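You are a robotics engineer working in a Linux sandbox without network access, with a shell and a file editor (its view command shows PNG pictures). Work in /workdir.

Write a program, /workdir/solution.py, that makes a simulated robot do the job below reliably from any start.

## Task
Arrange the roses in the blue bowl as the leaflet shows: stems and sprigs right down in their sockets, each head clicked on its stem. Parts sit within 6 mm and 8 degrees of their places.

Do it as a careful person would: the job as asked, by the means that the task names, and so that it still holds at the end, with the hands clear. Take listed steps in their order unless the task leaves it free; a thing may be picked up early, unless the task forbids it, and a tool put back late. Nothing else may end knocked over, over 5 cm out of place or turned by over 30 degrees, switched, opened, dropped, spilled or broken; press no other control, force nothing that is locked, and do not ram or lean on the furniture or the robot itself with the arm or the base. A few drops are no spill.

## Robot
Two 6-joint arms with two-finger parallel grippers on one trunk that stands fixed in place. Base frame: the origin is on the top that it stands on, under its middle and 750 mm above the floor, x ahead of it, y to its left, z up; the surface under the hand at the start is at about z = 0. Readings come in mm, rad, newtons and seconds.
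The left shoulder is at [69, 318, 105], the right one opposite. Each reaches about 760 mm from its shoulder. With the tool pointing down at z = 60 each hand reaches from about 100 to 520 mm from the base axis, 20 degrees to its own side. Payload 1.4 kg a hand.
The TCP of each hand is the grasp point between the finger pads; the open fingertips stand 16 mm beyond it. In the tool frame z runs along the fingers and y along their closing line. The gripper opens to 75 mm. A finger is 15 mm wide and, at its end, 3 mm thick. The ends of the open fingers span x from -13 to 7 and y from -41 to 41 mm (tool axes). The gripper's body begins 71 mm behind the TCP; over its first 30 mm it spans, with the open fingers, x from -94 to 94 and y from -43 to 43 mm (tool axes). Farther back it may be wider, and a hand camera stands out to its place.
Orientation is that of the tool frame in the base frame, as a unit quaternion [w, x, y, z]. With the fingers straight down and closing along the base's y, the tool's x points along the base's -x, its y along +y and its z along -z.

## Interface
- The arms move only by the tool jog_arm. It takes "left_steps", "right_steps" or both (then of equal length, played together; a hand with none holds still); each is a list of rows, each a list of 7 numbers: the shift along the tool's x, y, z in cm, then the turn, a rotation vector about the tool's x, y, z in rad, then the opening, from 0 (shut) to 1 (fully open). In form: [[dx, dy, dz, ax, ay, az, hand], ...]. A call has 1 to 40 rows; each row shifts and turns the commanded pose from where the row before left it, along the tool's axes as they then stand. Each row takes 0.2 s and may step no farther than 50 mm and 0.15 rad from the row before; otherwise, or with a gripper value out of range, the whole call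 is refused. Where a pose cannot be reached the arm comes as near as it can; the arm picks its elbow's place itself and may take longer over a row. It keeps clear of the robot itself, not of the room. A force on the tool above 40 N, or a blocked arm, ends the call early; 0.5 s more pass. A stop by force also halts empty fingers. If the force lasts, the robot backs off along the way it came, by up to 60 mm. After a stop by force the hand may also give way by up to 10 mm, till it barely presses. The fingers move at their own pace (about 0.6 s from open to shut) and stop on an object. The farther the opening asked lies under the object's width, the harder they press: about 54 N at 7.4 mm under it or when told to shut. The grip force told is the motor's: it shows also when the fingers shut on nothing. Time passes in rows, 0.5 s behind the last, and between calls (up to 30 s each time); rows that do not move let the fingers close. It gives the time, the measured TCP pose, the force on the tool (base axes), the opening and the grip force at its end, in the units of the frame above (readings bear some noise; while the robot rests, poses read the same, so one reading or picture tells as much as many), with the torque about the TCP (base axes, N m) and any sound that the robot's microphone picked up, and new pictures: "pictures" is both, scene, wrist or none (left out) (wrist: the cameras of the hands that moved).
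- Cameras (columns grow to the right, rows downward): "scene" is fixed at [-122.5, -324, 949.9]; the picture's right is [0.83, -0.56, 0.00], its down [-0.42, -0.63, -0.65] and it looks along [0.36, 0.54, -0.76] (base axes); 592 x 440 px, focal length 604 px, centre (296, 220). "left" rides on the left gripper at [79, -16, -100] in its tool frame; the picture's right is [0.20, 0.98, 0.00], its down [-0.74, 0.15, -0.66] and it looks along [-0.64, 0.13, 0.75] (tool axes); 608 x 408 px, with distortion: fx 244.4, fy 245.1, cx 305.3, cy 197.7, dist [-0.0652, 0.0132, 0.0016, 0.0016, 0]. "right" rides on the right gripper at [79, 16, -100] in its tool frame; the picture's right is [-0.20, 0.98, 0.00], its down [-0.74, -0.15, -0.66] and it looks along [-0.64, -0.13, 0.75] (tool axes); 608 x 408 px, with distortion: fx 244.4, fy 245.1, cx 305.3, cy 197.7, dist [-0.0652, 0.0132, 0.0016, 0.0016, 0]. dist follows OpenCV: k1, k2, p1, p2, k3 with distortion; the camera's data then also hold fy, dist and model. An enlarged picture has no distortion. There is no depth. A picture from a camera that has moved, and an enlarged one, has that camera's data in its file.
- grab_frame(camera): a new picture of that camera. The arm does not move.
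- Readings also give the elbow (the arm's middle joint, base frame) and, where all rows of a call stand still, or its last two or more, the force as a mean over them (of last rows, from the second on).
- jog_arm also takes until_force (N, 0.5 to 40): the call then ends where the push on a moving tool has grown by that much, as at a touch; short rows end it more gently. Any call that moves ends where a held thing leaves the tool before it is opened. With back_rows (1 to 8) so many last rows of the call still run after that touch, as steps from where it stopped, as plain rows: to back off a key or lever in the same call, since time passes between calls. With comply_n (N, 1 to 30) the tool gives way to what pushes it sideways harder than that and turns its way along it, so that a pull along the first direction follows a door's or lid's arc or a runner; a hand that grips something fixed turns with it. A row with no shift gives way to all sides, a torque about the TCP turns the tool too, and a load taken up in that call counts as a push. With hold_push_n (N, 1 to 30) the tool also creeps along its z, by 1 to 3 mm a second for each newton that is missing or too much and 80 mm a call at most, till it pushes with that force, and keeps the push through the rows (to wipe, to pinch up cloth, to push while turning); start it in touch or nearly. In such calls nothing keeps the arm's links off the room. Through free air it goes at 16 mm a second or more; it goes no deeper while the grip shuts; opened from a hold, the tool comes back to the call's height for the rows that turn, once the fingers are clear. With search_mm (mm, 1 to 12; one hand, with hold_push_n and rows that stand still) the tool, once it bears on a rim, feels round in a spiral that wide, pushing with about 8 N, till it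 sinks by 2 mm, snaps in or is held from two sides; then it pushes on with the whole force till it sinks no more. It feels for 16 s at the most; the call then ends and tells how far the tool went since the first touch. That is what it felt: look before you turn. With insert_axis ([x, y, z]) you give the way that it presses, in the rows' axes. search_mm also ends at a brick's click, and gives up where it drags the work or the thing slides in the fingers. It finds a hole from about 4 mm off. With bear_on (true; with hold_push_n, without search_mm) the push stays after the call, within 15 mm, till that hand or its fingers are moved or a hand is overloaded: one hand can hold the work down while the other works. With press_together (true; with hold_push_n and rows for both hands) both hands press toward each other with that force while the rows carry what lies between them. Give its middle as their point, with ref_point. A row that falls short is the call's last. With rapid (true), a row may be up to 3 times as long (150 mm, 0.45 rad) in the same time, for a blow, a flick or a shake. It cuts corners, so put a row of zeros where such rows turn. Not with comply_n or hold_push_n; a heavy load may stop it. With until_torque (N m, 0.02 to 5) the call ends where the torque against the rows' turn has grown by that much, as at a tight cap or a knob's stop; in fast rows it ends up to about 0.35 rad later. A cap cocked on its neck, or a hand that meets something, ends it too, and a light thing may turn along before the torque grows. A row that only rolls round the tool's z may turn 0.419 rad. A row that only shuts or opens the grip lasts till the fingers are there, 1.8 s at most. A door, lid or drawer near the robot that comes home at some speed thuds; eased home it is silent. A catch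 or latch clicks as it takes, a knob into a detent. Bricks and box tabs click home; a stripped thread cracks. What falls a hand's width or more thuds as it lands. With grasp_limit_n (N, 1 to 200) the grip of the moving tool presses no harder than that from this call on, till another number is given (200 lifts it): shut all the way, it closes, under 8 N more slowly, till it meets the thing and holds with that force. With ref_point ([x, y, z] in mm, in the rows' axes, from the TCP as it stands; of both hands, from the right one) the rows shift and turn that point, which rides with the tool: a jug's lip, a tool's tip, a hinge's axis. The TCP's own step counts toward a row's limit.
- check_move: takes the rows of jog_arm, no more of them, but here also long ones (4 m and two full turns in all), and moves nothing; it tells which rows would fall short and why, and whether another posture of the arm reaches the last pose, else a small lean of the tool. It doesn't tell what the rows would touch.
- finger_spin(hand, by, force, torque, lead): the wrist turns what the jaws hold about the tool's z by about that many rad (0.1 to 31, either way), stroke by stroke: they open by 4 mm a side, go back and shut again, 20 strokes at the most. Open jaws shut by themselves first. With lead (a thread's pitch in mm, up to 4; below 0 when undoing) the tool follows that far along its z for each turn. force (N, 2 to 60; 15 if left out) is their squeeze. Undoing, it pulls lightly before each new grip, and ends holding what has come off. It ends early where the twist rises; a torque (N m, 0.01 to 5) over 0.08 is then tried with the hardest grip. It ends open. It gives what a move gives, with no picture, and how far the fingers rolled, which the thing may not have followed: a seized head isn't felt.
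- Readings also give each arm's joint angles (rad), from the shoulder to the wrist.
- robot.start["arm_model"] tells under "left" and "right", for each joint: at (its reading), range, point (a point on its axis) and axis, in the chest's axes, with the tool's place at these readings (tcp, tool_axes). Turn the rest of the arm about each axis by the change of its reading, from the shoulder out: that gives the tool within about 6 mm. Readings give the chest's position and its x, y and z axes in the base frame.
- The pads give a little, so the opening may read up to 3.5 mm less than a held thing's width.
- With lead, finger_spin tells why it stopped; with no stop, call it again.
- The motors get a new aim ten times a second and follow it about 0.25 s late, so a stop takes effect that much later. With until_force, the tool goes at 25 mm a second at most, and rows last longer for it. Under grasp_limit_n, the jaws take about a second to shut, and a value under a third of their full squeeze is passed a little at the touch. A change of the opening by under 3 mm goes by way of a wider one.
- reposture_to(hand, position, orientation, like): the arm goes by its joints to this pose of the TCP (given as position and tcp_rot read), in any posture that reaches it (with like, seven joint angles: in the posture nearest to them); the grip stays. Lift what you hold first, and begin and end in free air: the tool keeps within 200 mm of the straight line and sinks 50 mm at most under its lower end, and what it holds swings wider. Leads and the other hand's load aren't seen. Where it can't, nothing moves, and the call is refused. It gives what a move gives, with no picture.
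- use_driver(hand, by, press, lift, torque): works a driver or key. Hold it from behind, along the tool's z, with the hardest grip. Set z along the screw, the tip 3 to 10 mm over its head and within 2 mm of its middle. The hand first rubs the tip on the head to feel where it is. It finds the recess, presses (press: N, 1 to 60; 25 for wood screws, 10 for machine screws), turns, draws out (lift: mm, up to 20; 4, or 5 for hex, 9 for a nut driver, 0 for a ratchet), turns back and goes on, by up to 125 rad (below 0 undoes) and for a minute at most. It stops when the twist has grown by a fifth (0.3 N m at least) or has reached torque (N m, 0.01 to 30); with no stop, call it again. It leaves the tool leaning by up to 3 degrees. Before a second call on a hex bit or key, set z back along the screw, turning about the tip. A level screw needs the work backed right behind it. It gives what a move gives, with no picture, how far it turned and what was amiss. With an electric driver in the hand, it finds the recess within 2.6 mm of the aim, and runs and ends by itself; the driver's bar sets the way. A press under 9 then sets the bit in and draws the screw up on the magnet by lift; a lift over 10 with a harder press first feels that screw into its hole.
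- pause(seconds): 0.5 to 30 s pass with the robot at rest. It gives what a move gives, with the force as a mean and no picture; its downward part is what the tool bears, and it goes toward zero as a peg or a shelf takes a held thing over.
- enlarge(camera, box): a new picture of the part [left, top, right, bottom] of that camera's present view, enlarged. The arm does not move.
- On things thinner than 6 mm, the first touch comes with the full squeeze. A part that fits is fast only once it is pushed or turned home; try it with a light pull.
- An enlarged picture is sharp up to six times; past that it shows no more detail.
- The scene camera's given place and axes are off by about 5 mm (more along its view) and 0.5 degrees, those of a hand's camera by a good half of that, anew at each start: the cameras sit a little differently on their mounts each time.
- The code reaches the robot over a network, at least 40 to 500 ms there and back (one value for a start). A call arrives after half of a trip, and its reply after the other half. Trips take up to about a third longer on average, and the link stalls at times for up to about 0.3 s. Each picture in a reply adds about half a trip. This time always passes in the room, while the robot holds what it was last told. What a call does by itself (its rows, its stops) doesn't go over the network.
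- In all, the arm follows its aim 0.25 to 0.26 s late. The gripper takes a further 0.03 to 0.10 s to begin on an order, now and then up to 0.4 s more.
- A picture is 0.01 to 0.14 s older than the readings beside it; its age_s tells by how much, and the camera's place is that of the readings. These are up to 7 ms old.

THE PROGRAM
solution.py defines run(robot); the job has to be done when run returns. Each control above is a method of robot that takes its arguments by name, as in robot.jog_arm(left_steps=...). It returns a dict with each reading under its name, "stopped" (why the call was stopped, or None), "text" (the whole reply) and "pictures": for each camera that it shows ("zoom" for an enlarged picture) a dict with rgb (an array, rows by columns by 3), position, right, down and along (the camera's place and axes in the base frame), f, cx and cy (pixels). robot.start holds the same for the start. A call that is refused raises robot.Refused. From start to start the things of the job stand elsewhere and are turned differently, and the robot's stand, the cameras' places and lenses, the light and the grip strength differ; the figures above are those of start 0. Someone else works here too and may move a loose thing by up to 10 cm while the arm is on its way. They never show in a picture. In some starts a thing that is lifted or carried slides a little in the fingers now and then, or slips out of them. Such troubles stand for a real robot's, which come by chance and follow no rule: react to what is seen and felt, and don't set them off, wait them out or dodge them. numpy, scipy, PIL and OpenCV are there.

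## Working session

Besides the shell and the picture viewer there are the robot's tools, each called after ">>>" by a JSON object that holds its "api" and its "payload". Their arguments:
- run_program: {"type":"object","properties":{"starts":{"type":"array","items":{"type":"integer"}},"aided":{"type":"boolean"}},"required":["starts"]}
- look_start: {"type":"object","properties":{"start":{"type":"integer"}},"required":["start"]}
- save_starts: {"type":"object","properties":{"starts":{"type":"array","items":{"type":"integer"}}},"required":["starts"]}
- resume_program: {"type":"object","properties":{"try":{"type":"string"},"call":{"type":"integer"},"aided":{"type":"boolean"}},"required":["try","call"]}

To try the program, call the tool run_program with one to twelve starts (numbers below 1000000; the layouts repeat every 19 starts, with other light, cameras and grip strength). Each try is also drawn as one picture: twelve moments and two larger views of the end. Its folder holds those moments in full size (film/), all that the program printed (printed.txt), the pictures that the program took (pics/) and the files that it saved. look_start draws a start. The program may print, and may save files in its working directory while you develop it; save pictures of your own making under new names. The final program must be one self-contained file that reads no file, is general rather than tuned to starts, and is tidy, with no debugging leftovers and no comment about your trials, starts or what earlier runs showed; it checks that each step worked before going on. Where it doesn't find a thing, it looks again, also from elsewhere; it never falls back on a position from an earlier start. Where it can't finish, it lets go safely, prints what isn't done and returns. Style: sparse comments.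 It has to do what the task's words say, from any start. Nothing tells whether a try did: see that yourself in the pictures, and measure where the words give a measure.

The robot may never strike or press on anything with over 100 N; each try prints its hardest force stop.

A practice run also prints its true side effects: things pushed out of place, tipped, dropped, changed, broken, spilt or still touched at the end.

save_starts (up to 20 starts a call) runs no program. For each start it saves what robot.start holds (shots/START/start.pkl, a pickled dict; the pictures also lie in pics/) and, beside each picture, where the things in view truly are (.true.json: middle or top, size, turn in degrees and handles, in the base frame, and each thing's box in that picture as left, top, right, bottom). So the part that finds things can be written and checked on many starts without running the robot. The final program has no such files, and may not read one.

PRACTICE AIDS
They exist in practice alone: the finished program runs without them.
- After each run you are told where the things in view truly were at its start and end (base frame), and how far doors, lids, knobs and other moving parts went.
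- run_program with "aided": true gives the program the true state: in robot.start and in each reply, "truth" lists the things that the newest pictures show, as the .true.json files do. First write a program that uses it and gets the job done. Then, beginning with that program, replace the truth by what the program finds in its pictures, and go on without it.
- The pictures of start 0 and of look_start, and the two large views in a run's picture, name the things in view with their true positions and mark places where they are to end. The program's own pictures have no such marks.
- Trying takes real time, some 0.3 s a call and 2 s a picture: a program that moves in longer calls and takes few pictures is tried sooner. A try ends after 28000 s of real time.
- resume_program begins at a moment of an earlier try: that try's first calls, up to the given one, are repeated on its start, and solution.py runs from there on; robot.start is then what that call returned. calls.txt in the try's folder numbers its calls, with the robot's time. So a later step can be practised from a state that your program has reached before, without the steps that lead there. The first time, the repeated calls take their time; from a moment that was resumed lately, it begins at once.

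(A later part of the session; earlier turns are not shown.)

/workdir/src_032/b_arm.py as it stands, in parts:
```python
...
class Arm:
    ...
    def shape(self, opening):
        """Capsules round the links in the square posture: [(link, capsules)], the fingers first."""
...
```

>>> {"api": "run_program", "payload": {"starts": [517,519,521,522,526,529,531,525,515,513,520,524]}}

```text
start 517: the program ran to its end; ended at 1146 s after 558 calls; force stops 0; side effects: none; picture: runs/032_start517/film.png
truly, at the start (base frame, mm): rose stem middle [242.0, 411.0, 69.0], turned -90.0 degrees; rose stem middle [294.0, 411.0, 69.0], turned -90.0 degrees; green sprig middle [497.0, 342.0, 68.0], turned -90.0 degrees; rose stem middle [346.0, 411.0, 69.0], turned -90.0 degrees; rose stem middle [398.0, 411.0, 69.0], turned -90.0 degrees; green sprig middle [427.0, 349.0, 68.0], turned -90.0 degrees; rose stem middle [450.0, 411.0, 69.0], turned -90.0 degrees; rose stem middle [502.0, 411.0, 69.0], turned -90.0 degrees; green sprig middle [422.0, 176.0, 68.0], turned -90.0 degrees; red rose head middle [191.0, 109.0, 17.0], turned 78.0 degrees; white rose head middle [330.0, 104.0, 30.0], turned -50.0 degrees; red rose head middle [496.0, 104.0, 30.0], turned -10.0 degrees; white rose head middle [413.0, 104.0, 30.0], turned 30.0 degrees; red rose head middle [496.0, 187.0, 30.0], turned 70.0 degrees; white rose head middle [496.0, 270.0, 30.0], turned 110.0 degrees; red cloth napkin middle [305.0, 608.0, 20.0], its own corners [[343.0, 595.0, 1.0], [339.0, 493.0, 1.0], [367.0, 550.0, 24.0], [301.0, 714.0, 1.0]], 20% lying open
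truly, at the end (base frame, mm): rose stem middle [347.0, 308.0, 120.0], turned -49.0 degrees; rose stem middle [347.0, 204.0, 120.0], turned -138.0 degrees; green sprig middle [380.0, 256.0, 120.0], turned -45.0 degrees; rose stem middle [257.0, 256.0, 120.0], turned -42.0 degrees; rose stem middle [305.0, 235.0, 128.0], turned -119.0 degrees; green sprig middle [286.0, 202.0, 120.0], turned -165.0 degrees; rose stem middle [305.0, 278.0, 128.0], turned -44.0 degrees; rose stem middle [342.0, 256.0, 128.0], turned -60.0 degrees; green sprig middle [286.0, 310.0, 120.0], turned -77.0 degrees; red rose head middle [296.0, 219.0, 199.0], turned -42.0 degrees; white rose head middle [366.0, 343.0, 182.0], turned -70.0 degrees; red rose head middle [360.0, 256.0, 199.0], turned 9.0 degrees; white rose head middle [367.0, 170.0, 182.0], turned -1.0 degrees; red rose head middle [296.0, 293.0, 199.0], turned 162.0 degrees; white rose head middle [218.0, 257.0, 182.0], turned 132.0 degrees; red cloth napkin middle [305.0, 608.0, 20.0], its own corners [[343.0, 595.0, 1.0], [339.0, 493.0, 1.0], [367.0, 550.0, 24.0], [301.0, 714.0, 1.0]], 20% lying open

start 519: the program ran to its end; ended at 1035 s after 520 calls; force stops 0; side effects: none; picture: runs/032_start519/film.png
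truly, at the start (base frame, mm): rose stem middle [192.0, 411.0, 69.0], turned -90.0 degrees; rose stem middle [244.0, 411.0, 69.0], turned -90.0 degrees; green sprig middle [447.0, 342.0, 68.0], turned -90.0 degrees; rose stem middle [296.0, 411.0, 69.0], turned -90.0 degrees; rose stem middle [348.0, 411.0, 69.0], turned -90.0 degrees; green sprig middle [375.0, 352.0, 68.0], turned -86.0 degrees; rose stem middle [400.0, 411.0, 69.0], turned -90.0 degrees; rose stem middle [452.0, 411.0, 69.0], turned -90.0 degrees; green sprig middle [372.0, 176.0, 68.0], turned -90.0 degrees; red rose head middle [71.0, 89.0, 22.0], turned -87.0 degrees; white rose head middle [280.0, 104.0, 30.0], turned -50.0 degrees; red rose head middle [446.0, 104.0, 30.0], turned -10.0 degrees; white rose head middle [363.0, 104.0, 30.0], turned 30.0 degrees; red rose head middle [446.0, 187.0, 30.0], turned 70.0 degrees; white rose head middle [446.0, 270.0, 30.0], turned 110.0 degrees; red cloth napkin middle [255.0, 608.0, 20.0], its own corners [[293.0, 595.0, 1.0], [289.0, 493.0, 1.0], [317.0, 550.0, 24.0], [251.0, 714.0, 1.0]], 20% lying open
truly, at the end (base frame, mm): rose stem middle [255.0, 278.0, 128.0], turned -154.0 degrees; rose stem middle [207.0, 257.0, 120.0], turned -154.0 degrees; green sprig middle [330.0, 256.0, 120.0], turned -71.0 degrees; rose stem middle [297.0, 308.0, 120.0], turned -49.0 degrees; rose stem middle [255.0, 234.0, 128.0], turned -120.0 degrees; green sprig middle [236.0, 202.0, 120.0], turned -165.0 degrees; rose stem middle [297.0, 204.0, 120.0], turned 146.0 degrees; rose stem middle [292.0, 256.0, 128.0], turned -91.0 degrees; green sprig middle [236.0, 310.0, 120.0], turned -65.0 degrees; red rose head middle [310.0, 256.0, 199.0], turned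 46.0 degrees; white rose head middle [168.0, 258.0, 182.0], turned 38.0 degrees; red rose head middle [246.0, 293.0, 199.0], turned 36.0 degrees; white rose head middle [316.0, 169.0, 182.0], turned 12.0 degrees; red rose head middle [246.0, 219.0, 199.0], turned 150.0 degrees; white rose head middle [316.0, 343.0, 182.0], turned 174.0 degrees; red cloth napkin middle [255.0, 608.0, 20.0], its own corners [[293.0, 595.0, 1.0], [289.0, 493.0, 1.0], [317.0, 550.0, 24.0], [251.0, 714.0, 1.0]], 20% lying open

start 521: the program ran to its end; ended at 1273 s after 657 calls; force stops 0; side effects: none; picture: runs/032_start521/film.png
truly, at the start (base frame, mm): rose stem middle [242.0, 361.0, 69.0], turned -90.0 degrees; rose stem middle [294.0, 361.0, 69.0], turned -90.0 degrees; green sprig middle [508.0, 289.0, 16.0], turned 133.0 degrees; rose stem middle [346.0, 361.0, 69.0], turned -90.0 degrees; rose stem middle [398.0, 361.0, 69.0], turned -90.0 degrees; green sprig middle [427.0, 299.0, 68.0], turned -90.0 degrees; rose stem middle [450.0, 361.0, 69.0], turned -90.0 degrees; rose stem middle [502.0, 361.0, 69.0], turned -90.0 degrees; green sprig middle [422.0, 126.0, 68.0], turned -90.0 degrees; red rose head middle [251.0, 88.0, 30.0], turned 4.0 degrees; white rose head middle [330.0, 54.0, 30.0], turned -50.0 degrees; red rose head middle [496.0, 54.0, 30.0], turned -10.0 degrees; white rose head middle [413.0, 54.0, 30.0], turned 30.0 degrees; red rose head middle [496.0, 137.0, 30.0], turned 70.0 degrees; white rose head middle [496.0, 220.0, 30.0], turned 110.0 degrees; red cloth napkin middle [305.0, 558.0, 20.0], its own corners [[343.0, 545.0, 1.0], [339.0, 443.0, 1.0], [367.0, 500.0, 24.0], [301.0, 664.0, 1.0]], 20% lying open
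truly, at the end (base frame, mm): rose stem middle [342.0, 206.0, 128.0], turned -89.0 degrees; rose stem middle [347.0, 154.0, 120.0], turned 177.0 degrees; green sprig middle [380.0, 206.0, 120.0], turned 71.0 degrees; rose stem middle [257.0, 206.0, 120.0], turned -122.0 degrees; rose stem middle [304.0, 185.0, 128.0], turned -128.0 degrees; green sprig middle [286.0, 152.0, 120.0], turned -165.0 degrees; rose stem middle [347.0, 258.0, 120.0], turned -146.0 degrees; rose stem middle [305.0, 227.0, 128.0], turned -121.0 degrees; green sprig middle [286.0, 260.0, 120.0], turned -72.0 degrees; red rose head middle [360.0, 206.0, 199.0], turned -67.0 degrees; white rose head middle [366.0, 292.0, 182.0], turned -65.0 degrees; red rose head middle [296.0, 243.0, 199.0], turned -24.0 degrees; white rose head middle [366.0, 119.0, 182.0], turned 48.0 degrees; red rose head middle [295.0, 169.0, 199.0], turned 149.0 degrees; white rose head middle [218.0, 206.0, 182.0], turned 94.0 degrees; red cloth napkin middle [305.0, 558.0, 20.0], its own corners [[343.0, 545.0, 1.0], [339.0, 443.0, 1.0], [367.0, 500.0, 24.0], [301.0, 664.0, 1.0]], 20% lying open
the stem is not where it was

start 522: the program ran to its end; ended at 1044 s after 559 calls; force stops 0; side effects: none; picture: runs/032_start522/film.png
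truly, at the start (base frame, mm): rose stem middle [192.0, 361.0, 69.0], turned -90.0 degrees; rose stem middle [244.0, 361.0, 69.0], turned -90.0 degrees; green sprig middle [447.0, 292.0, 68.0], turned -90.0 degrees; rose stem middle [296.0, 361.0, 69.0], turned -90.0 degrees; rose stem middle [348.0, 361.0, 69.0], turned -90.0 degrees; green sprig middle [377.0, 299.0, 68.0], turned -90.0 degrees; rose stem middle [400.0, 361.0, 69.0], turned -90.0 degrees; rose stem middle [452.0, 361.0, 69.0], turned -90.0 degrees; green sprig middle [372.0, 126.0, 68.0], turned -90.0 degrees; red rose head middle [88.0, 125.0, 22.0], turned 144.0 degrees; white rose head middle [280.0, 54.0, 30.0], turned -50.0 degrees; red rose head middle [446.0, 54.0, 30.0], turned -10.0 degrees; white rose head middle [363.0, 54.0, 30.0], turned 30.0 degrees; red rose head middle [456.0, 124.0, 30.0], turned 98.0 degrees; white rose head middle [446.0, 220.0, 30.0], turned 110.0 degrees; red cloth napkin middle [255.0, 558.0, 20.0], its own corners [[293.0, 545.0, 1.0], [289.0, 443.0, 1.0], [317.0, 500.0, 24.0], [251.0, 664.0, 1.0]], 20% lying open
truly, at the end (base frame, mm): rose stem middle [298.0, 154.0, 120.0], turned 163.0 degrees; rose stem middle [255.0, 228.0, 128.0], turned -61.0 degrees; green sprig middle [330.0, 206.0, 120.0], turned -71.0 degrees; rose stem middle [207.0, 206.0, 120.0], turned -136.0 degrees; rose stem middle [292.0, 206.0, 128.0], turned -98.0 degrees; green sprig middle [236.0, 152.0, 120.0], turned -144.0 degrees; rose stem middle [255.0, 184.0, 128.0], turned -112.0 degrees; rose stem middle [297.0, 258.0, 120.0], turned -23.0 degrees; green sprig middle [236.0, 260.0, 120.0], turned -92.0 degrees; red rose head middle [310.0, 205.0, 199.0], turned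 159.0 degrees; white rose head middle [316.0, 293.0, 182.0], turned -84.0 degrees; red rose head middle [246.0, 243.0, 199.0], turned 10.0 degrees; white rose head middle [318.0, 121.0, 182.0], turned -2.0 degrees; red rose head middle [247.0, 168.0, 199.0], turned 32.0 degrees; white rose head middle [168.0, 206.0, 182.0], turned 82.0 degrees; red cloth napkin middle [255.0, 558.0, 20.0], its own corners [[293.0, 545.0, 1.0], [289.0, 443.0, 1.0], [317.0, 500.0, 24.0], [251.0, 664.0, 1.0]], 20% lying open

start 526: the program ran to its end; ended at 956 s after 533 calls; force stops 0; side effects: none; picture: runs/032_start526/film.png
truly, at the start (base frame, mm): rose stem middle [192.0, 361.0, 69.0], turned -90.0 degrees; rose stem middle [244.0, 361.0, 69.0], turned -90.0 degrees; green sprig middle [447.0, 292.0, 68.0], turned -90.0 degrees; rose stem middle [296.0, 361.0, 69.0], turned -90.0 degrees; rose stem middle [348.0, 361.0, 69.0], turned -90.0 degrees; green sprig middle [377.0, 299.0, 68.0], turned -90.0 degrees; rose stem middle [400.0, 361.0, 69.0], turned -90.0 degrees; rose stem middle [452.0, 361.0, 69.0], turned -90.0 degrees; green sprig middle [372.0, 126.0, 68.0], turned -90.0 degrees; red rose head middle [124.0, 99.0, 22.0], turned 178.0 degrees; white rose head middle [280.0, 54.0, 30.0], turned -50.0 degrees; red rose head middle [446.0, 54.0, 30.0], turned -10.0 degrees; white rose head middle [363.0, 54.0, 30.0], turned 30.0 degrees; red rose head middle [446.0, 137.0, 30.0], turned 70.0 degrees; white rose head middle [446.0, 220.0, 30.0], turned 110.0 degrees; red cloth napkin middle [255.0, 558.0, 20.0], its own corners [[293.0, 545.0, 1.0], [289.0, 443.0, 1.0], [317.0, 500.0, 24.0], [251.0, 664.0, 1.0]], 20% lying open
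truly, at the end (base frame, mm): rose stem middle [207.0, 205.0, 120.0], turned 171.0 degrees; rose stem middle [297.0, 258.0, 120.0], turned -56.0 degrees; green sprig middle [330.0, 206.0, 120.0], turned -45.0 degrees; rose stem middle [297.0, 154.0, 120.0], turned -139.0 degrees; rose stem middle [254.0, 185.0, 128.0], turned -128.0 degrees; green sprig middle [236.0, 152.0, 120.0], turned -161.0 degrees; rose stem middle [292.0, 205.0, 128.0], turned -98.0 degrees; rose stem middle [254.0, 227.0, 128.0], turned -21.0 degrees; green sprig middle [236.0, 260.0, 120.0], turned -75.0 degrees; red rose head middle [244.0, 243.0, 199.0], turned -176.0 degrees; white rose head middle [317.0, 292.0, 182.0], turned -47.0 degrees; red rose head middle [244.0, 169.0, 199.0], turned 8.0 degrees; white rose head middle [317.0, 120.0, 182.0], turned 13.0 degrees; red rose head middle [310.0, 205.0, 199.0], turned 121.0 degrees; white rose head middle [169.0, 205.0, 183.0], turned 89.0 degrees; red cloth napkin middle [255.0, 558.0, 20.0], its own corners [[293.0, 545.0, 1.0], [289.0, 443.0, 1.0], [317.0, 500.0, 24.0], [251.0, 664.0, 1.0]], 20% lying open

start 529: the program ran to its end; ended at 930 s after 535 calls; force stops 0; side effects: none; picture: runs/032_start529/film.png
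truly, at the start (base frame, mm): rose stem middle [242.0, 361.0, 69.0], turned -90.0 degrees; rose stem middle [294.0, 361.0, 69.0], turned -90.0 degrees; green sprig middle [497.0, 292.0, 68.0], turned -90.0 degrees; rose stem middle [346.0, 361.0, 69.0], turned -90.0 degrees; rose stem middle [398.0, 361.0, 69.0], turned -90.0 degrees; green sprig middle [427.0, 299.0, 68.0], turned -90.0 degrees; rose stem middle [450.0, 361.0, 69.0], turned -90.0 degrees; rose stem middle [502.0, 361.0, 69.0], turned -90.0 degrees; green sprig middle [422.0, 126.0, 68.0], turned -90.0 degrees; red rose head middle [230.0, 81.0, 30.0], turned -55.0 degrees; white rose head middle [328.0, 98.0, 30.0], turned 169.0 degrees; red rose head middle [505.0, 31.0, 30.0], turned -3.0 degrees; white rose head middle [413.0, 54.0, 30.0], turned 30.0 degrees; red rose head middle [504.0, 114.0, 30.0], turned -104.0 degrees; white rose head middle [496.0, 220.0, 30.0], turned 110.0 degrees; red cloth napkin middle [305.0, 558.0, 20.0], its own corners [[343.0, 545.0, 1.0], [339.0, 443.0, 1.0], [367.0, 500.0, 24.0], [301.0, 664.0, 1.0]], 20% lying open
truly, at the end (base frame, mm): rose stem middle [341.0, 207.0, 128.0], turned -87.0 degrees; rose stem middle [303.0, 228.0, 128.0], turned -73.0 degrees; green sprig middle [379.0, 207.0, 120.0], turned -72.0 degrees; rose stem middle [346.0, 155.0, 120.0], turned -117.0 degrees; rose stem middle [303.0, 185.0, 128.0], turned -120.0 degrees; green sprig middle [285.0, 152.0, 120.0], turned -171.0 degrees; rose stem middle [256.0, 206.0, 120.0], turned -138.0 degrees; rose stem middle [345.0, 259.0, 120.0], turned -59.0 degrees; green sprig middle [284.0, 261.0, 120.0], turned -72.0 degrees; red rose head middle [359.0, 207.0, 199.0], turned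 -91.0 degrees; white rose head middle [366.0, 121.0, 182.0], turned 82.0 degrees; red rose head middle [294.0, 243.0, 199.0], turned -39.0 degrees; white rose head middle [217.0, 207.0, 183.0], turned -7.0 degrees; red rose head middle [294.0, 170.0, 199.0], turned -97.0 degrees; white rose head middle [364.0, 293.0, 183.0], turned 164.0 degrees; red cloth napkin middle [305.0, 558.0, 20.0], its own corners [[343.0, 545.0, 1.0], [339.0, 443.0, 1.0], [367.0, 500.0, 24.0], [301.0, 664.0, 1.0]], 20% lying open

start 531: the program ran to its end; ended at 1015 s after 553 calls; force stops 0; side effects: none; picture: runs/032_start531/film.png
truly, at the start (base frame, mm): rose stem middle [242.0, 361.0, 69.0], turned -90.0 degrees; rose stem middle [294.0, 361.0, 69.0], turned -90.0 degrees; green sprig middle [497.0, 292.0, 68.0], turned -90.0 degrees; rose stem middle [346.0, 361.0, 69.0], turned -90.0 degrees; rose stem middle [398.0, 361.0, 69.0], turned -90.0 degrees; green sprig middle [427.0, 299.0, 68.0], turned -90.0 degrees; rose stem middle [450.0, 361.0, 69.0], turned -90.0 degrees; rose stem middle [502.0, 361.0, 69.0], turned -90.0 degrees; green sprig middle [422.0, 126.0, 68.0], turned -90.0 degrees; red rose head middle [154.0, 98.0, 22.0], turned 110.0 degrees; white rose head middle [330.0, 54.0, 30.0], turned -50.0 degrees; red rose head middle [496.0, 54.0, 30.0], turned -10.0 degrees; white rose head middle [413.0, 54.0, 30.0], turned 30.0 degrees; red rose head middle [496.0, 137.0, 30.0], turned 70.0 degrees; white rose head middle [496.0, 220.0, 30.0], turned 110.0 degrees; red cloth napkin middle [305.0, 558.0, 20.0], its own corners [[343.0, 545.0, 1.0], [339.0, 443.0, 1.0], [367.0, 500.0, 24.0], [301.0, 664.0, 1.0]], 20% lying open
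truly, at the end (base frame, mm): rose stem middle [305.0, 184.0, 128.0], turned 157.0 degrees; rose stem middle [348.0, 154.0, 120.0], turned -117.0 degrees; green sprig middle [380.0, 205.0, 120.0], turned -78.0 degrees; rose stem middle [257.0, 205.0, 120.0], turned -172.0 degrees; rose stem middle [342.0, 206.0, 128.0], turned -142.0 degrees; green sprig middle [286.0, 260.0, 120.0], turned -55.0 degrees; rose stem middle [347.0, 258.0, 120.0], turned -71.0 degrees; rose stem middle [305.0, 227.0, 128.0], turned -164.0 degrees; green sprig middle [286.0, 152.0, 120.0], turned -165.0 degrees; red rose head middle [360.0, 207.0, 199.0], turned 109.0 degrees; white rose head middle [367.0, 291.0, 182.0], turned -86.0 degrees; red rose head middle [297.0, 243.0, 199.0], turned -28.0 degrees; white rose head middle [368.0, 120.0, 182.0], turned 1.0 degrees; red rose head middle [297.0, 168.0, 199.0], turned 145.0 degrees; white rose head middle [218.0, 204.0, 182.0], turned 117.0 degrees; red cloth napkin middle [305.0, 558.0, 20.0], its own corners [[343.0, 545.0, 1.0], [339.0, 443.0, 1.0], [367.0, 500.0, 24.0], [301.0, 664.0, 1.0]], 20% lying open

start 525: the program ran to its end; ended at 958 s after 565 calls; force stops 0; side effects: none; picture: runs/032_start525/film.png
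truly, at the start (base frame, mm): rose stem middle [242.0, 361.0, 69.0], turned -90.0 degrees; rose stem middle [294.0, 361.0, 69.0], turned -90.0 degrees; green sprig middle [497.0, 292.0, 68.0], turned -90.0 degrees; rose stem middle [346.0, 361.0, 69.0], turned -90.0 degrees; rose stem middle [398.0, 361.0, 69.0], turned -90.0 degrees; green sprig middle [427.0, 299.0, 68.0], turned -90.0 degrees; rose stem middle [450.0, 361.0, 69.0], turned -90.0 degrees; rose stem middle [502.0, 361.0, 69.0], turned -90.0 degrees; green sprig middle [422.0, 126.0, 68.0], turned -90.0 degrees; red rose head middle [182.0, 232.0, 22.0], turned 24.0 degrees; white rose head middle [330.0, 54.0, 30.0], turned -50.0 degrees; red rose head middle [496.0, 54.0, 30.0], turned -10.0 degrees; white rose head middle [413.0, 54.0, 30.0], turned 30.0 degrees; red rose head middle [496.0, 137.0, 30.0], turned 70.0 degrees; white rose head middle [496.0, 220.0, 30.0], turned 110.0 degrees; red cloth napkin middle [305.0, 558.0, 20.0], its own corners [[343.0, 545.0, 1.0], [339.0, 443.0, 1.0], [367.0, 500.0, 24.0], [301.0, 664.0, 1.0]], 20% lying open
truly, at the end (base frame, mm): rose stem middle [304.0, 185.0, 128.0], turned -123.0 degrees; rose stem middle [304.0, 228.0, 128.0], turned -104.0 degrees; green sprig middle [379.0, 207.0, 120.0], turned -72.0 degrees; rose stem middle [347.0, 155.0, 120.0], turned -117.0 degrees; rose stem middle [341.0, 206.0, 128.0], turned -99.0 degrees; green sprig middle [286.0, 152.0, 120.0], turned -156.0 degrees; rose stem middle [257.0, 207.0, 120.0], turned -139.0 degrees; rose stem middle [346.0, 258.0, 120.0], turned -59.0 degrees; green sprig middle [285.0, 260.0, 120.0], turned -95.0 degrees; red rose head middle [295.0, 169.0, 199.0], turned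 -10.0 degrees; white rose head middle [367.0, 121.0, 182.0], turned -106.0 degrees; red rose head middle [295.0, 243.0, 199.0], turned -30.0 degrees; white rose head middle [366.0, 292.0, 182.0], turned 5.0 degrees; red rose head middle [359.0, 205.0, 199.0], turned 132.0 degrees; white rose head middle [218.0, 208.0, 183.0], turned 102.0 degrees; red cloth napkin middle [305.0, 558.0, 20.0], its own corners [[343.0, 545.0, 1.0], [339.0, 443.0, 1.0], [367.0, 500.0, 24.0], [301.0, 664.0, 1.0]], 20% lying open

start 515: the program ran to its end; ended at 3143 s after 1533 calls; force stops 0; side effects: none; picture: runs/032_start515/film.png
truly, at the start (base frame, mm): rose stem middle [242.0, 411.0, 69.0], turned -90.0 degrees; rose stem middle [294.0, 411.0, 69.0], turned -90.0 degrees; green sprig middle [497.0, 342.0, 68.0], turned -90.0 degrees; rose stem middle [346.0, 411.0, 69.0], turned -90.0 degrees; rose stem middle [398.0, 411.0, 69.0], turned -90.0 degrees; green sprig middle [427.0, 349.0, 68.0], turned -90.0 degrees; rose stem middle [450.0, 411.0, 69.0], turned -90.0 degrees; rose stem middle [502.0, 411.0, 69.0], turned -90.0 degrees; green sprig middle [422.0, 176.0, 68.0], turned -90.0 degrees; red rose head middle [134.0, 196.0, 22.0], turned -25.0 degrees; white rose head middle [330.0, 104.0, 30.0], turned -50.0 degrees; red rose head middle [497.0, 82.0, 30.0], turned -176.0 degrees; white rose head middle [413.0, 104.0, 30.0], turned 30.0 degrees; red rose head middle [496.0, 187.0, 30.0], turned 70.0 degrees; white rose head middle [496.0, 270.0, 30.0], turned 110.0 degrees; red cloth napkin middle [305.0, 608.0, 20.0], its own corners [[343.0, 595.0, 1.0], [339.0, 493.0, 1.0], [367.0, 550.0, 24.0], [301.0, 714.0, 1.0]], 20% lying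 open
truly, at the end (base frame, mm): rose stem middle [348.0, 204.0, 120.0], turned -117.0 degrees; rose stem middle [305.0, 278.0, 128.0], turned -98.0 degrees; green sprig middle [380.0, 256.0, 120.0], turned -73.0 degrees; rose stem middle [258.0, 256.0, 120.0], turned -111.0 degrees; rose stem middle [342.0, 256.0, 128.0], turned -60.0 degrees; green sprig middle [286.0, 310.0, 120.0], turned -48.0 degrees; rose stem middle [348.0, 308.0, 120.0], turned -40.0 degrees; rose stem middle [305.0, 234.0, 128.0], turned -120.0 degrees; green sprig middle [286.0, 202.0, 120.0], turned -170.0 degrees; red rose head middle [150.0, 290.0, 22.0], turned -7.0 degrees; white rose head middle [367.0, 341.0, 182.0], turned -97.0 degrees; red rose head middle [360.0, 256.0, 199.0], turned -76.0 degrees; white rose head middle [368.0, 170.0, 182.0], turned 1.0 degrees; red rose head middle [297.0, 294.0, 199.0], turned -177.0 degrees; white rose head middle [219.0, 256.0, 183.0], turned 75.0 degrees; red cloth napkin middle [305.0, 608.0, 20.0], its own corners [[343.0, 595.0, 1.0], [339.0, 493.0, 1.0], [367.0, 550.0, 24.0], [301.0, 714.0, 1.0]], 20% lying open
the red head is not where it was
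no red head is within reach
no red head is within reach
no red head is within reach
no red head is within reach
no red head is within reach
no red head is within reach
no red head is within reach
no red head is within reach
no red head is within reach
no red head is within reach
no red head is within reach
no red head is within reach
no red head is within reach
no red head is within reach
the left arm cannot reach along the way
Not done: a red head for a red socket

start 513: the program ran to its end; ended at 939 s after 581 calls; force stops 0; side effects: none; picture: runs/032_start513/film.png
truly, at the start (base frame, mm): rose stem middle [242.0, 361.0, 69.0], turned -90.0 degrees; rose stem middle [294.0, 361.0, 69.0], turned -90.0 degrees; green sprig middle [497.0, 292.0, 68.0], turned -90.0 degrees; rose stem middle [346.0, 361.0, 69.0], turned -90.0 degrees; rose stem middle [398.0, 361.0, 69.0], turned -90.0 degrees; green sprig middle [427.0, 301.0, 68.0], turned -93.0 degrees; rose stem middle [450.0, 361.0, 69.0], turned -90.0 degrees; rose stem middle [502.0, 361.0, 69.0], turned -90.0 degrees; green sprig middle [422.0, 126.0, 68.0], turned -90.0 degrees; red rose head middle [146.0, 67.0, 22.0], turned -57.0 degrees; white rose head middle [330.0, 54.0, 30.0], turned -50.0 degrees; red rose head middle [496.0, 54.0, 30.0], turned -10.0 degrees; white rose head middle [413.0, 54.0, 30.0], turned 30.0 degrees; red rose head middle [496.0, 137.0, 30.0], turned 70.0 degrees; white rose head middle [484.0, 233.0, 30.0], turned 68.0 degrees; red cloth napkin middle [305.0, 558.0, 20.0], its own corners [[343.0, 545.0, 1.0], [339.0, 443.0, 1.0], [367.0, 500.0, 24.0], [301.0, 664.0, 1.0]], 20% lying open
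truly, at the end (base frame, mm): rose stem middle [304.0, 185.0, 128.0], turned -121.0 degrees; rose stem middle [304.0, 228.0, 128.0], turned -34.0 degrees; green sprig middle [379.0, 206.0, 120.0], turned -72.0 degrees; rose stem middle [347.0, 154.0, 120.0], turned -117.0 degrees; rose stem middle [342.0, 206.0, 128.0], turned -133.0 degrees; green sprig middle [286.0, 152.0, 120.0], turned -178.0 degrees; rose stem middle [257.0, 206.0, 120.0], turned -137.0 degrees; rose stem middle [347.0, 258.0, 120.0], turned -68.0 degrees; green sprig middle [285.0, 260.0, 120.0], turned -131.0 degrees; red rose head middle [360.0, 206.0, 199.0], turned -58.0 degrees; white rose head middle [367.0, 121.0, 182.0], turned -60.0 degrees; red rose head middle [295.0, 169.0, 199.0], turned -26.0 degrees; white rose head middle [367.0, 292.0, 182.0], turned 14.0 degrees; red rose head middle [296.0, 244.0, 199.0], turned 95.0 degrees; white rose head middle [218.0, 206.0, 183.0], turned -89.0 degrees; red cloth napkin middle [305.0, 558.0, 20.0], its own corners [[343.0, 545.0, 1.0], [339.0, 443.0, 1.0], [367.0, 500.0, 24.0], [301.0, 664.0, 1.0]], 20% lying open
the white head shows from too few sides

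start 520: the program ran to its end; ended at 919 s after 531 calls; force stops 0; side effects: none; picture: runs/032_start520/film.png
truly, at the start (base frame, mm): rose stem middle [242.0, 361.0, 69.0], turned -90.0 degrees; rose stem middle [294.0, 361.0, 69.0], turned -90.0 degrees; green sprig middle [497.0, 292.0, 68.0], turned -90.0 degrees; rose stem middle [346.0, 361.0, 69.0], turned -90.0 degrees; rose stem middle [398.0, 361.0, 69.0], turned -90.0 degrees; green sprig middle [427.0, 299.0, 68.0], turned -90.0 degrees; rose stem middle [450.0, 361.0, 69.0], turned -90.0 degrees; rose stem middle [502.0, 361.0, 69.0], turned -90.0 degrees; green sprig middle [422.0, 126.0, 68.0], turned -90.0 degrees; red rose head middle [145.0, -21.0, 22.0], turned 161.0 degrees; white rose head middle [330.0, 54.0, 30.0], turned -50.0 degrees; red rose head middle [496.0, 54.0, 30.0], turned -10.0 degrees; white rose head middle [413.0, 54.0, 30.0], turned 30.0 degrees; red rose head middle [496.0, 137.0, 30.0], turned 70.0 degrees; white rose head middle [496.0, 220.0, 30.0], turned 110.0 degrees; red cloth napkin middle [305.0, 558.0, 20.0], its own corners [[343.0, 545.0, 1.0], [339.0, 443.0, 1.0], [367.0, 500.0, 24.0], [301.0, 664.0, 1.0]], 20% lying open
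truly, at the end (base frame, mm): rose stem middle [305.0, 184.0, 128.0], turned 157.0 degrees; rose stem middle [304.0, 227.0, 128.0], turned -146.0 degrees; green sprig middle [380.0, 206.0, 120.0], turned -71.0 degrees; rose stem middle [348.0, 154.0, 120.0], turned -116.0 degrees; rose stem middle [342.0, 206.0, 128.0], turned -142.0 degrees; green sprig middle [286.0, 152.0, 120.0], turned -165.0 degrees; rose stem middle [257.0, 206.0, 120.0], turned -138.0 degrees; rose stem middle [347.0, 258.0, 120.0], turned -61.0 degrees; green sprig middle [286.0, 260.0, 120.0], turned -76.0 degrees; red rose head middle [360.0, 207.0, 199.0], turned -146.0 degrees; white rose head middle [368.0, 121.0, 182.0], turned -104.0 degrees; red rose head middle [295.0, 243.0, 199.0], turned -12.0 degrees; white rose head middle [368.0, 291.0, 182.0], turned 34.0 degrees; red rose head middle [297.0, 168.0, 199.0], turned 161.0 degrees; white rose head middle [218.0, 205.0, 182.0], turned 122.0 degrees; red cloth napkin middle [305.0, 558.0, 20.0], its own corners [[343.0, 545.0, 1.0], [339.0, 443.0, 1.0], [367.0, 500.0, 24.0], [301.0, 664.0, 1.0]], 20% lying open

start 524: the program ran to its end; ended at 1112 s after 655 calls; force stops 0; side effects: none; picture: runs/032_start524/film.png
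truly, at the start (base frame, mm): rose stem middle [242.0, 361.0, 69.0], turned -90.0 degrees; rose stem middle [294.0, 361.0, 69.0], turned -90.0 degrees; green sprig middle [497.0, 295.0, 68.0], turned -90.0 degrees; rose stem middle [346.0, 361.0, 69.0], turned -90.0 degrees; rose stem middle [398.0, 361.0, 69.0], turned -90.0 degrees; green sprig middle [428.0, 300.0, 68.0], turned -90.0 degrees; rose stem middle [450.0, 361.0, 69.0], turned -90.0 degrees; rose stem middle [502.0, 361.0, 69.0], turned -90.0 degrees; green sprig middle [421.0, 127.0, 68.0], turned -90.0 degrees; red rose head middle [252.0, 101.0, 30.0], turned -84.0 degrees; white rose head middle [330.0, 54.0, 30.0], turned -50.0 degrees; red rose head middle [496.0, 54.0, 30.0], turned -10.0 degrees; white rose head middle [410.0, 70.0, 30.0], turned -104.0 degrees; red rose head middle [496.0, 137.0, 30.0], turned 70.0 degrees; white rose head middle [496.0, 220.0, 30.0], turned 110.0 degrees; red cloth napkin middle [305.0, 558.0, 20.0], its own corners [[343.0, 545.0, 1.0], [339.0, 443.0, 1.0], [367.0, 500.0, 24.0], [301.0, 664.0, 1.0]], 20% lying open
truly, at the end (base frame, mm): rose stem middle [304.0, 184.0, 128.0], turned -128.0 degrees; rose stem middle [347.0, 154.0, 120.0], turned -110.0 degrees; green sprig middle [380.0, 206.0, 120.0], turned -71.0 degrees; rose stem middle [257.0, 206.0, 120.0], turned -123.0 degrees; rose stem middle [342.0, 206.0, 128.0], turned -90.0 degrees; green sprig middle [286.0, 260.0, 120.0], turned 12.0 degrees; rose stem middle [348.0, 257.0, 120.0], turned -96.0 degrees; rose stem middle [304.0, 227.0, 128.0], turned -113.0 degrees; green sprig middle [286.0, 152.0, 120.0], turned -166.0 degrees; red rose head middle [294.0, 169.0, 199.0], turned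 -113.0 degrees; white rose head middle [368.0, 291.0, 182.0], turned -48.0 degrees; red rose head middle [360.0, 206.0, 199.0], turned 9.0 degrees; white rose head middle [367.0, 120.0, 182.0], turned -138.0 degrees; red rose head middle [295.0, 242.0, 199.0], turned 111.0 degrees; white rose head middle [218.0, 207.0, 182.0], turned 96.0 degrees; red cloth napkin middle [305.0, 558.0, 20.0], its own corners [[343.0, 545.0, 1.0], [339.0, 443.0, 1.0], [367.0, 500.0, 24.0], [301.0, 664.0, 1.0]], 20% lying open
the stem does not show in its seat
```

```bash
cd /workdir; cmp solution.py final_032.py && echo same; ls runs/032_start515 runs/032_start515/film; ls runs/032_start515/pics | wc -l; head -5 runs/032_start515/calls.txt | cut -c1-200; cat runs/032_start515/printed.txt | sort | uniq -c
```

```text
same
runs/032_start515:
calls.txt
film
film.png
pics
printed.txt
solution.py

runs/032_start515/film:
00_0s.png
01_51s.png
02_165s.png
03_260s.png
04_404s.png
05_763s.png
06_967s.png
07_1336s.png
08_1665s.png
09_2067s.png
10_2857s.png
11_3143s.png
1196
1 0.2 s enlarge
2 0.8 s enlarge
3 2.0 s check_move
4 3.8 s jog_arm
5 4.1 s check_move
      1 Not done: a red head for a red socket
     14 no red head is within reach
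      1 the left arm cannot reach along the way
      1 the red head is not where it was
```

View /workdir/runs/032_start515/film.png

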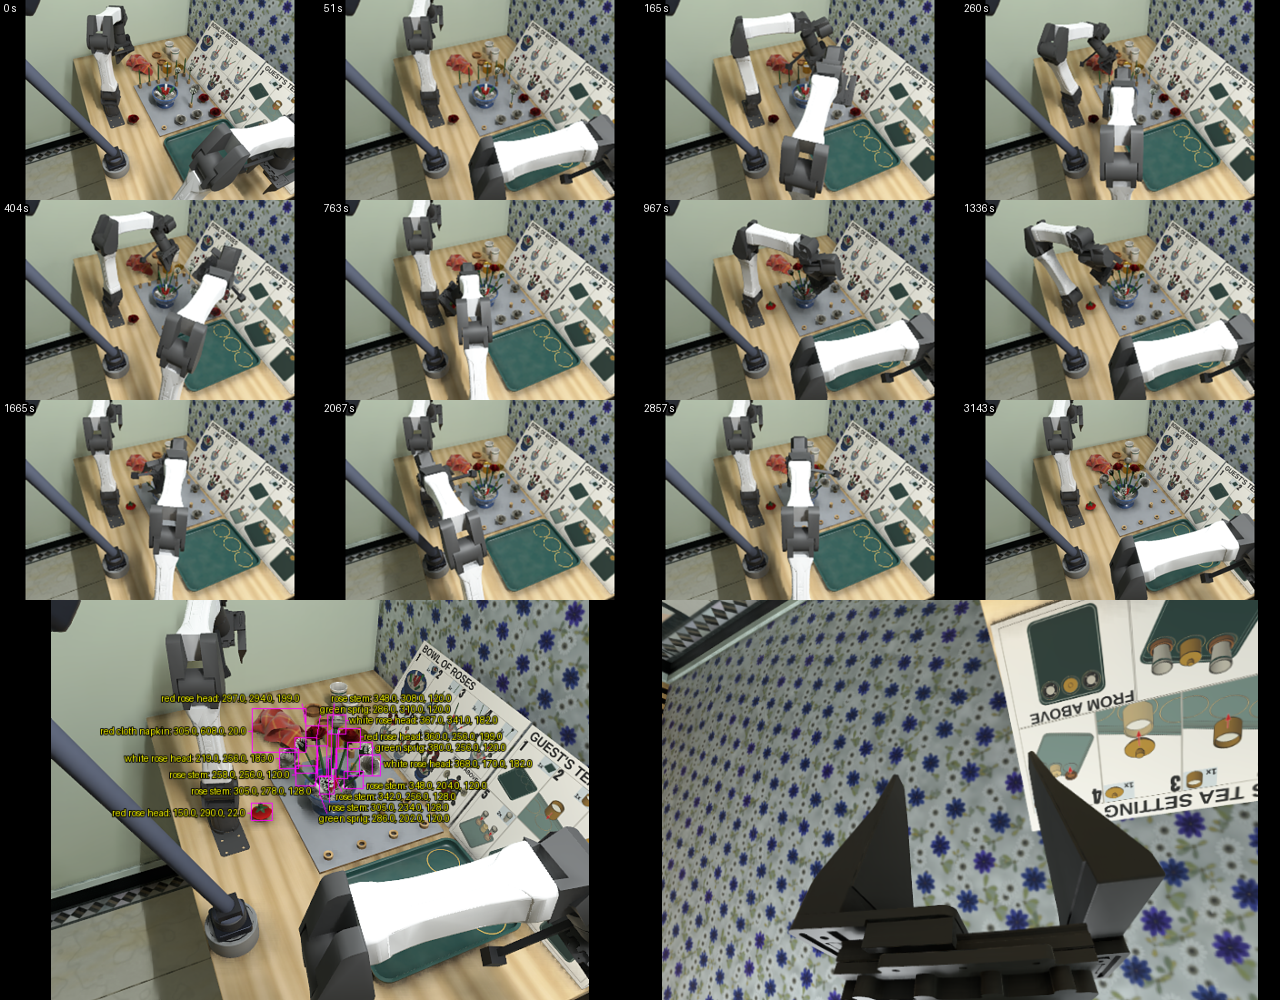

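```bash
cd /workdir/runs/032_start515; python3 - <<'EOF'
import cv2, numpy as np
ims=[cv2.imread('film/'+n) for n in ('00_0s.png','04_404s.png','05_763s.png','06_967s.png','07_1336s.png','11_3143s.png')]
print(ims[0].shape)
h,w=ims[0].shape[:2]
out=[cv2.resize(i[int(h*.35):int(h*.75),int(w*.25):int(w*.65)],None,fx=2,fy=2,interpolation=cv2.INTER_CUBIC) for i in ims]
cv2.imwrite('/tmp/m515.png',np.vstack([np.hstack(out[:3]),np.hstack(out[3:])]))
EOF
awk '$2>640 && $2<860' calls.txt | awk '{printf "%s:%s:%s ",$1,$2,substr($4,1,3)}'; echo; ls pics | sed -n '1,6p'; ls pics | grep png | awk -F_ '$1>385 && $1<450' | tr '\n' ' '
```

```text
(400, 640, 3)
349:641.6:jog 350:641.9:enl 351:642.4:che 352:645.4:jog 353:648.0:jog 354:650.6:jog 355:652.5:jog 356:654.5:jog 357:655.7:che 358:660.2:jog 359:660.8:che 360:668.5:jog 361:668.7:enl 362:669.2:enl 363:671.8:jog 364:674.4:jog 365:674.7:enl 366:675.2:enl 367:677.4:jog 368:679.8:jog 369:681.2:jog 370:682.4:jog 371:683.9:jog 372:684.2:enl 373:684.7:enl 374:688.0:che 375:694.6:jog 376:695.0:enl 377:695.5:che 378:698.5:jog 379:700.9:jog 380:702.7:jog 381:704.7:jog 382:705.6:che 383:707.8:jog 384:708.4:che 385:715.4:jog 386:715.7:enl 387:716.2:enl 388:718.8:jog 389:721.4:jog 390:724.0:jog 391:724.3:enl 392:724.7:enl 393:725.2:enl 394:726.1:che 395:731.3:jog 396:731.6:enl 397:734.4:jog 398:737.2:jog 399:739.8:jog 400:741.8:jog 401:744.2:jog 402:745.6:jog 403:746.8:jog 404:748.3:jog 405:748.6:enl 406:749.1:enl 407:750.4:che 408:754.8:jog 409:755.2:che 410:760.8:jog 411:761.1:enl 412:762.5:pau 413:764.8:jog 414:767.0:jog 415:767.6:che 416:774.8:jog 417:775.1:enl 418:775.6:enl 419:777.0:che 420:780.3:jog 421:780.6:enl 422:781.6:enl 423:782.6:che 424:787.0:jog 425:787.2:enl 426:788.2:enl 427:788.9:che 428:792.3:jog 429:792.6:enl 430:793.6:enl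 431:794.6:che 432:801.0:jog 433:801.3:enl 434:802.4:enl 435:803.6:che 436:812.3:jog 437:812.6:che 438:815.8:jog 439:816.1:enl 440:817.1:enl 441:821.0:che 442:828.4:jog 443:829.1:che 444:834.6:jog 445:834.9:enl 446:836.0:enl 447:836.6:che 448:838.0:jog 449:838.3:enl 450:839.4:enl 451:840.0:che 452:845.2:jog 453:845.5:enl 454:846.6:enl 455:847.3:che 456:853.5:jog 457:853.8:enl 458:854.9:enl 459:855.4:che 460:857.0:jog 461:857.3:enl 462:858.4:enl 463:858.9:che 
000_left.json
000_left.png
000_right.json
000_right.png
000_scene.json
000_scene.png
388_zoom.png 389_zoom.png 394_zoom.png 406_zoom.png 407_zoom.png 410_zoom.png 411_zoom.png 417_zoom.png 418_zoom.png 422_zoom.png 432_zoom.png 433_zoom.png 437_zoom.png 439_zoom.png 440_zoom.png 443_zoom.png 
```

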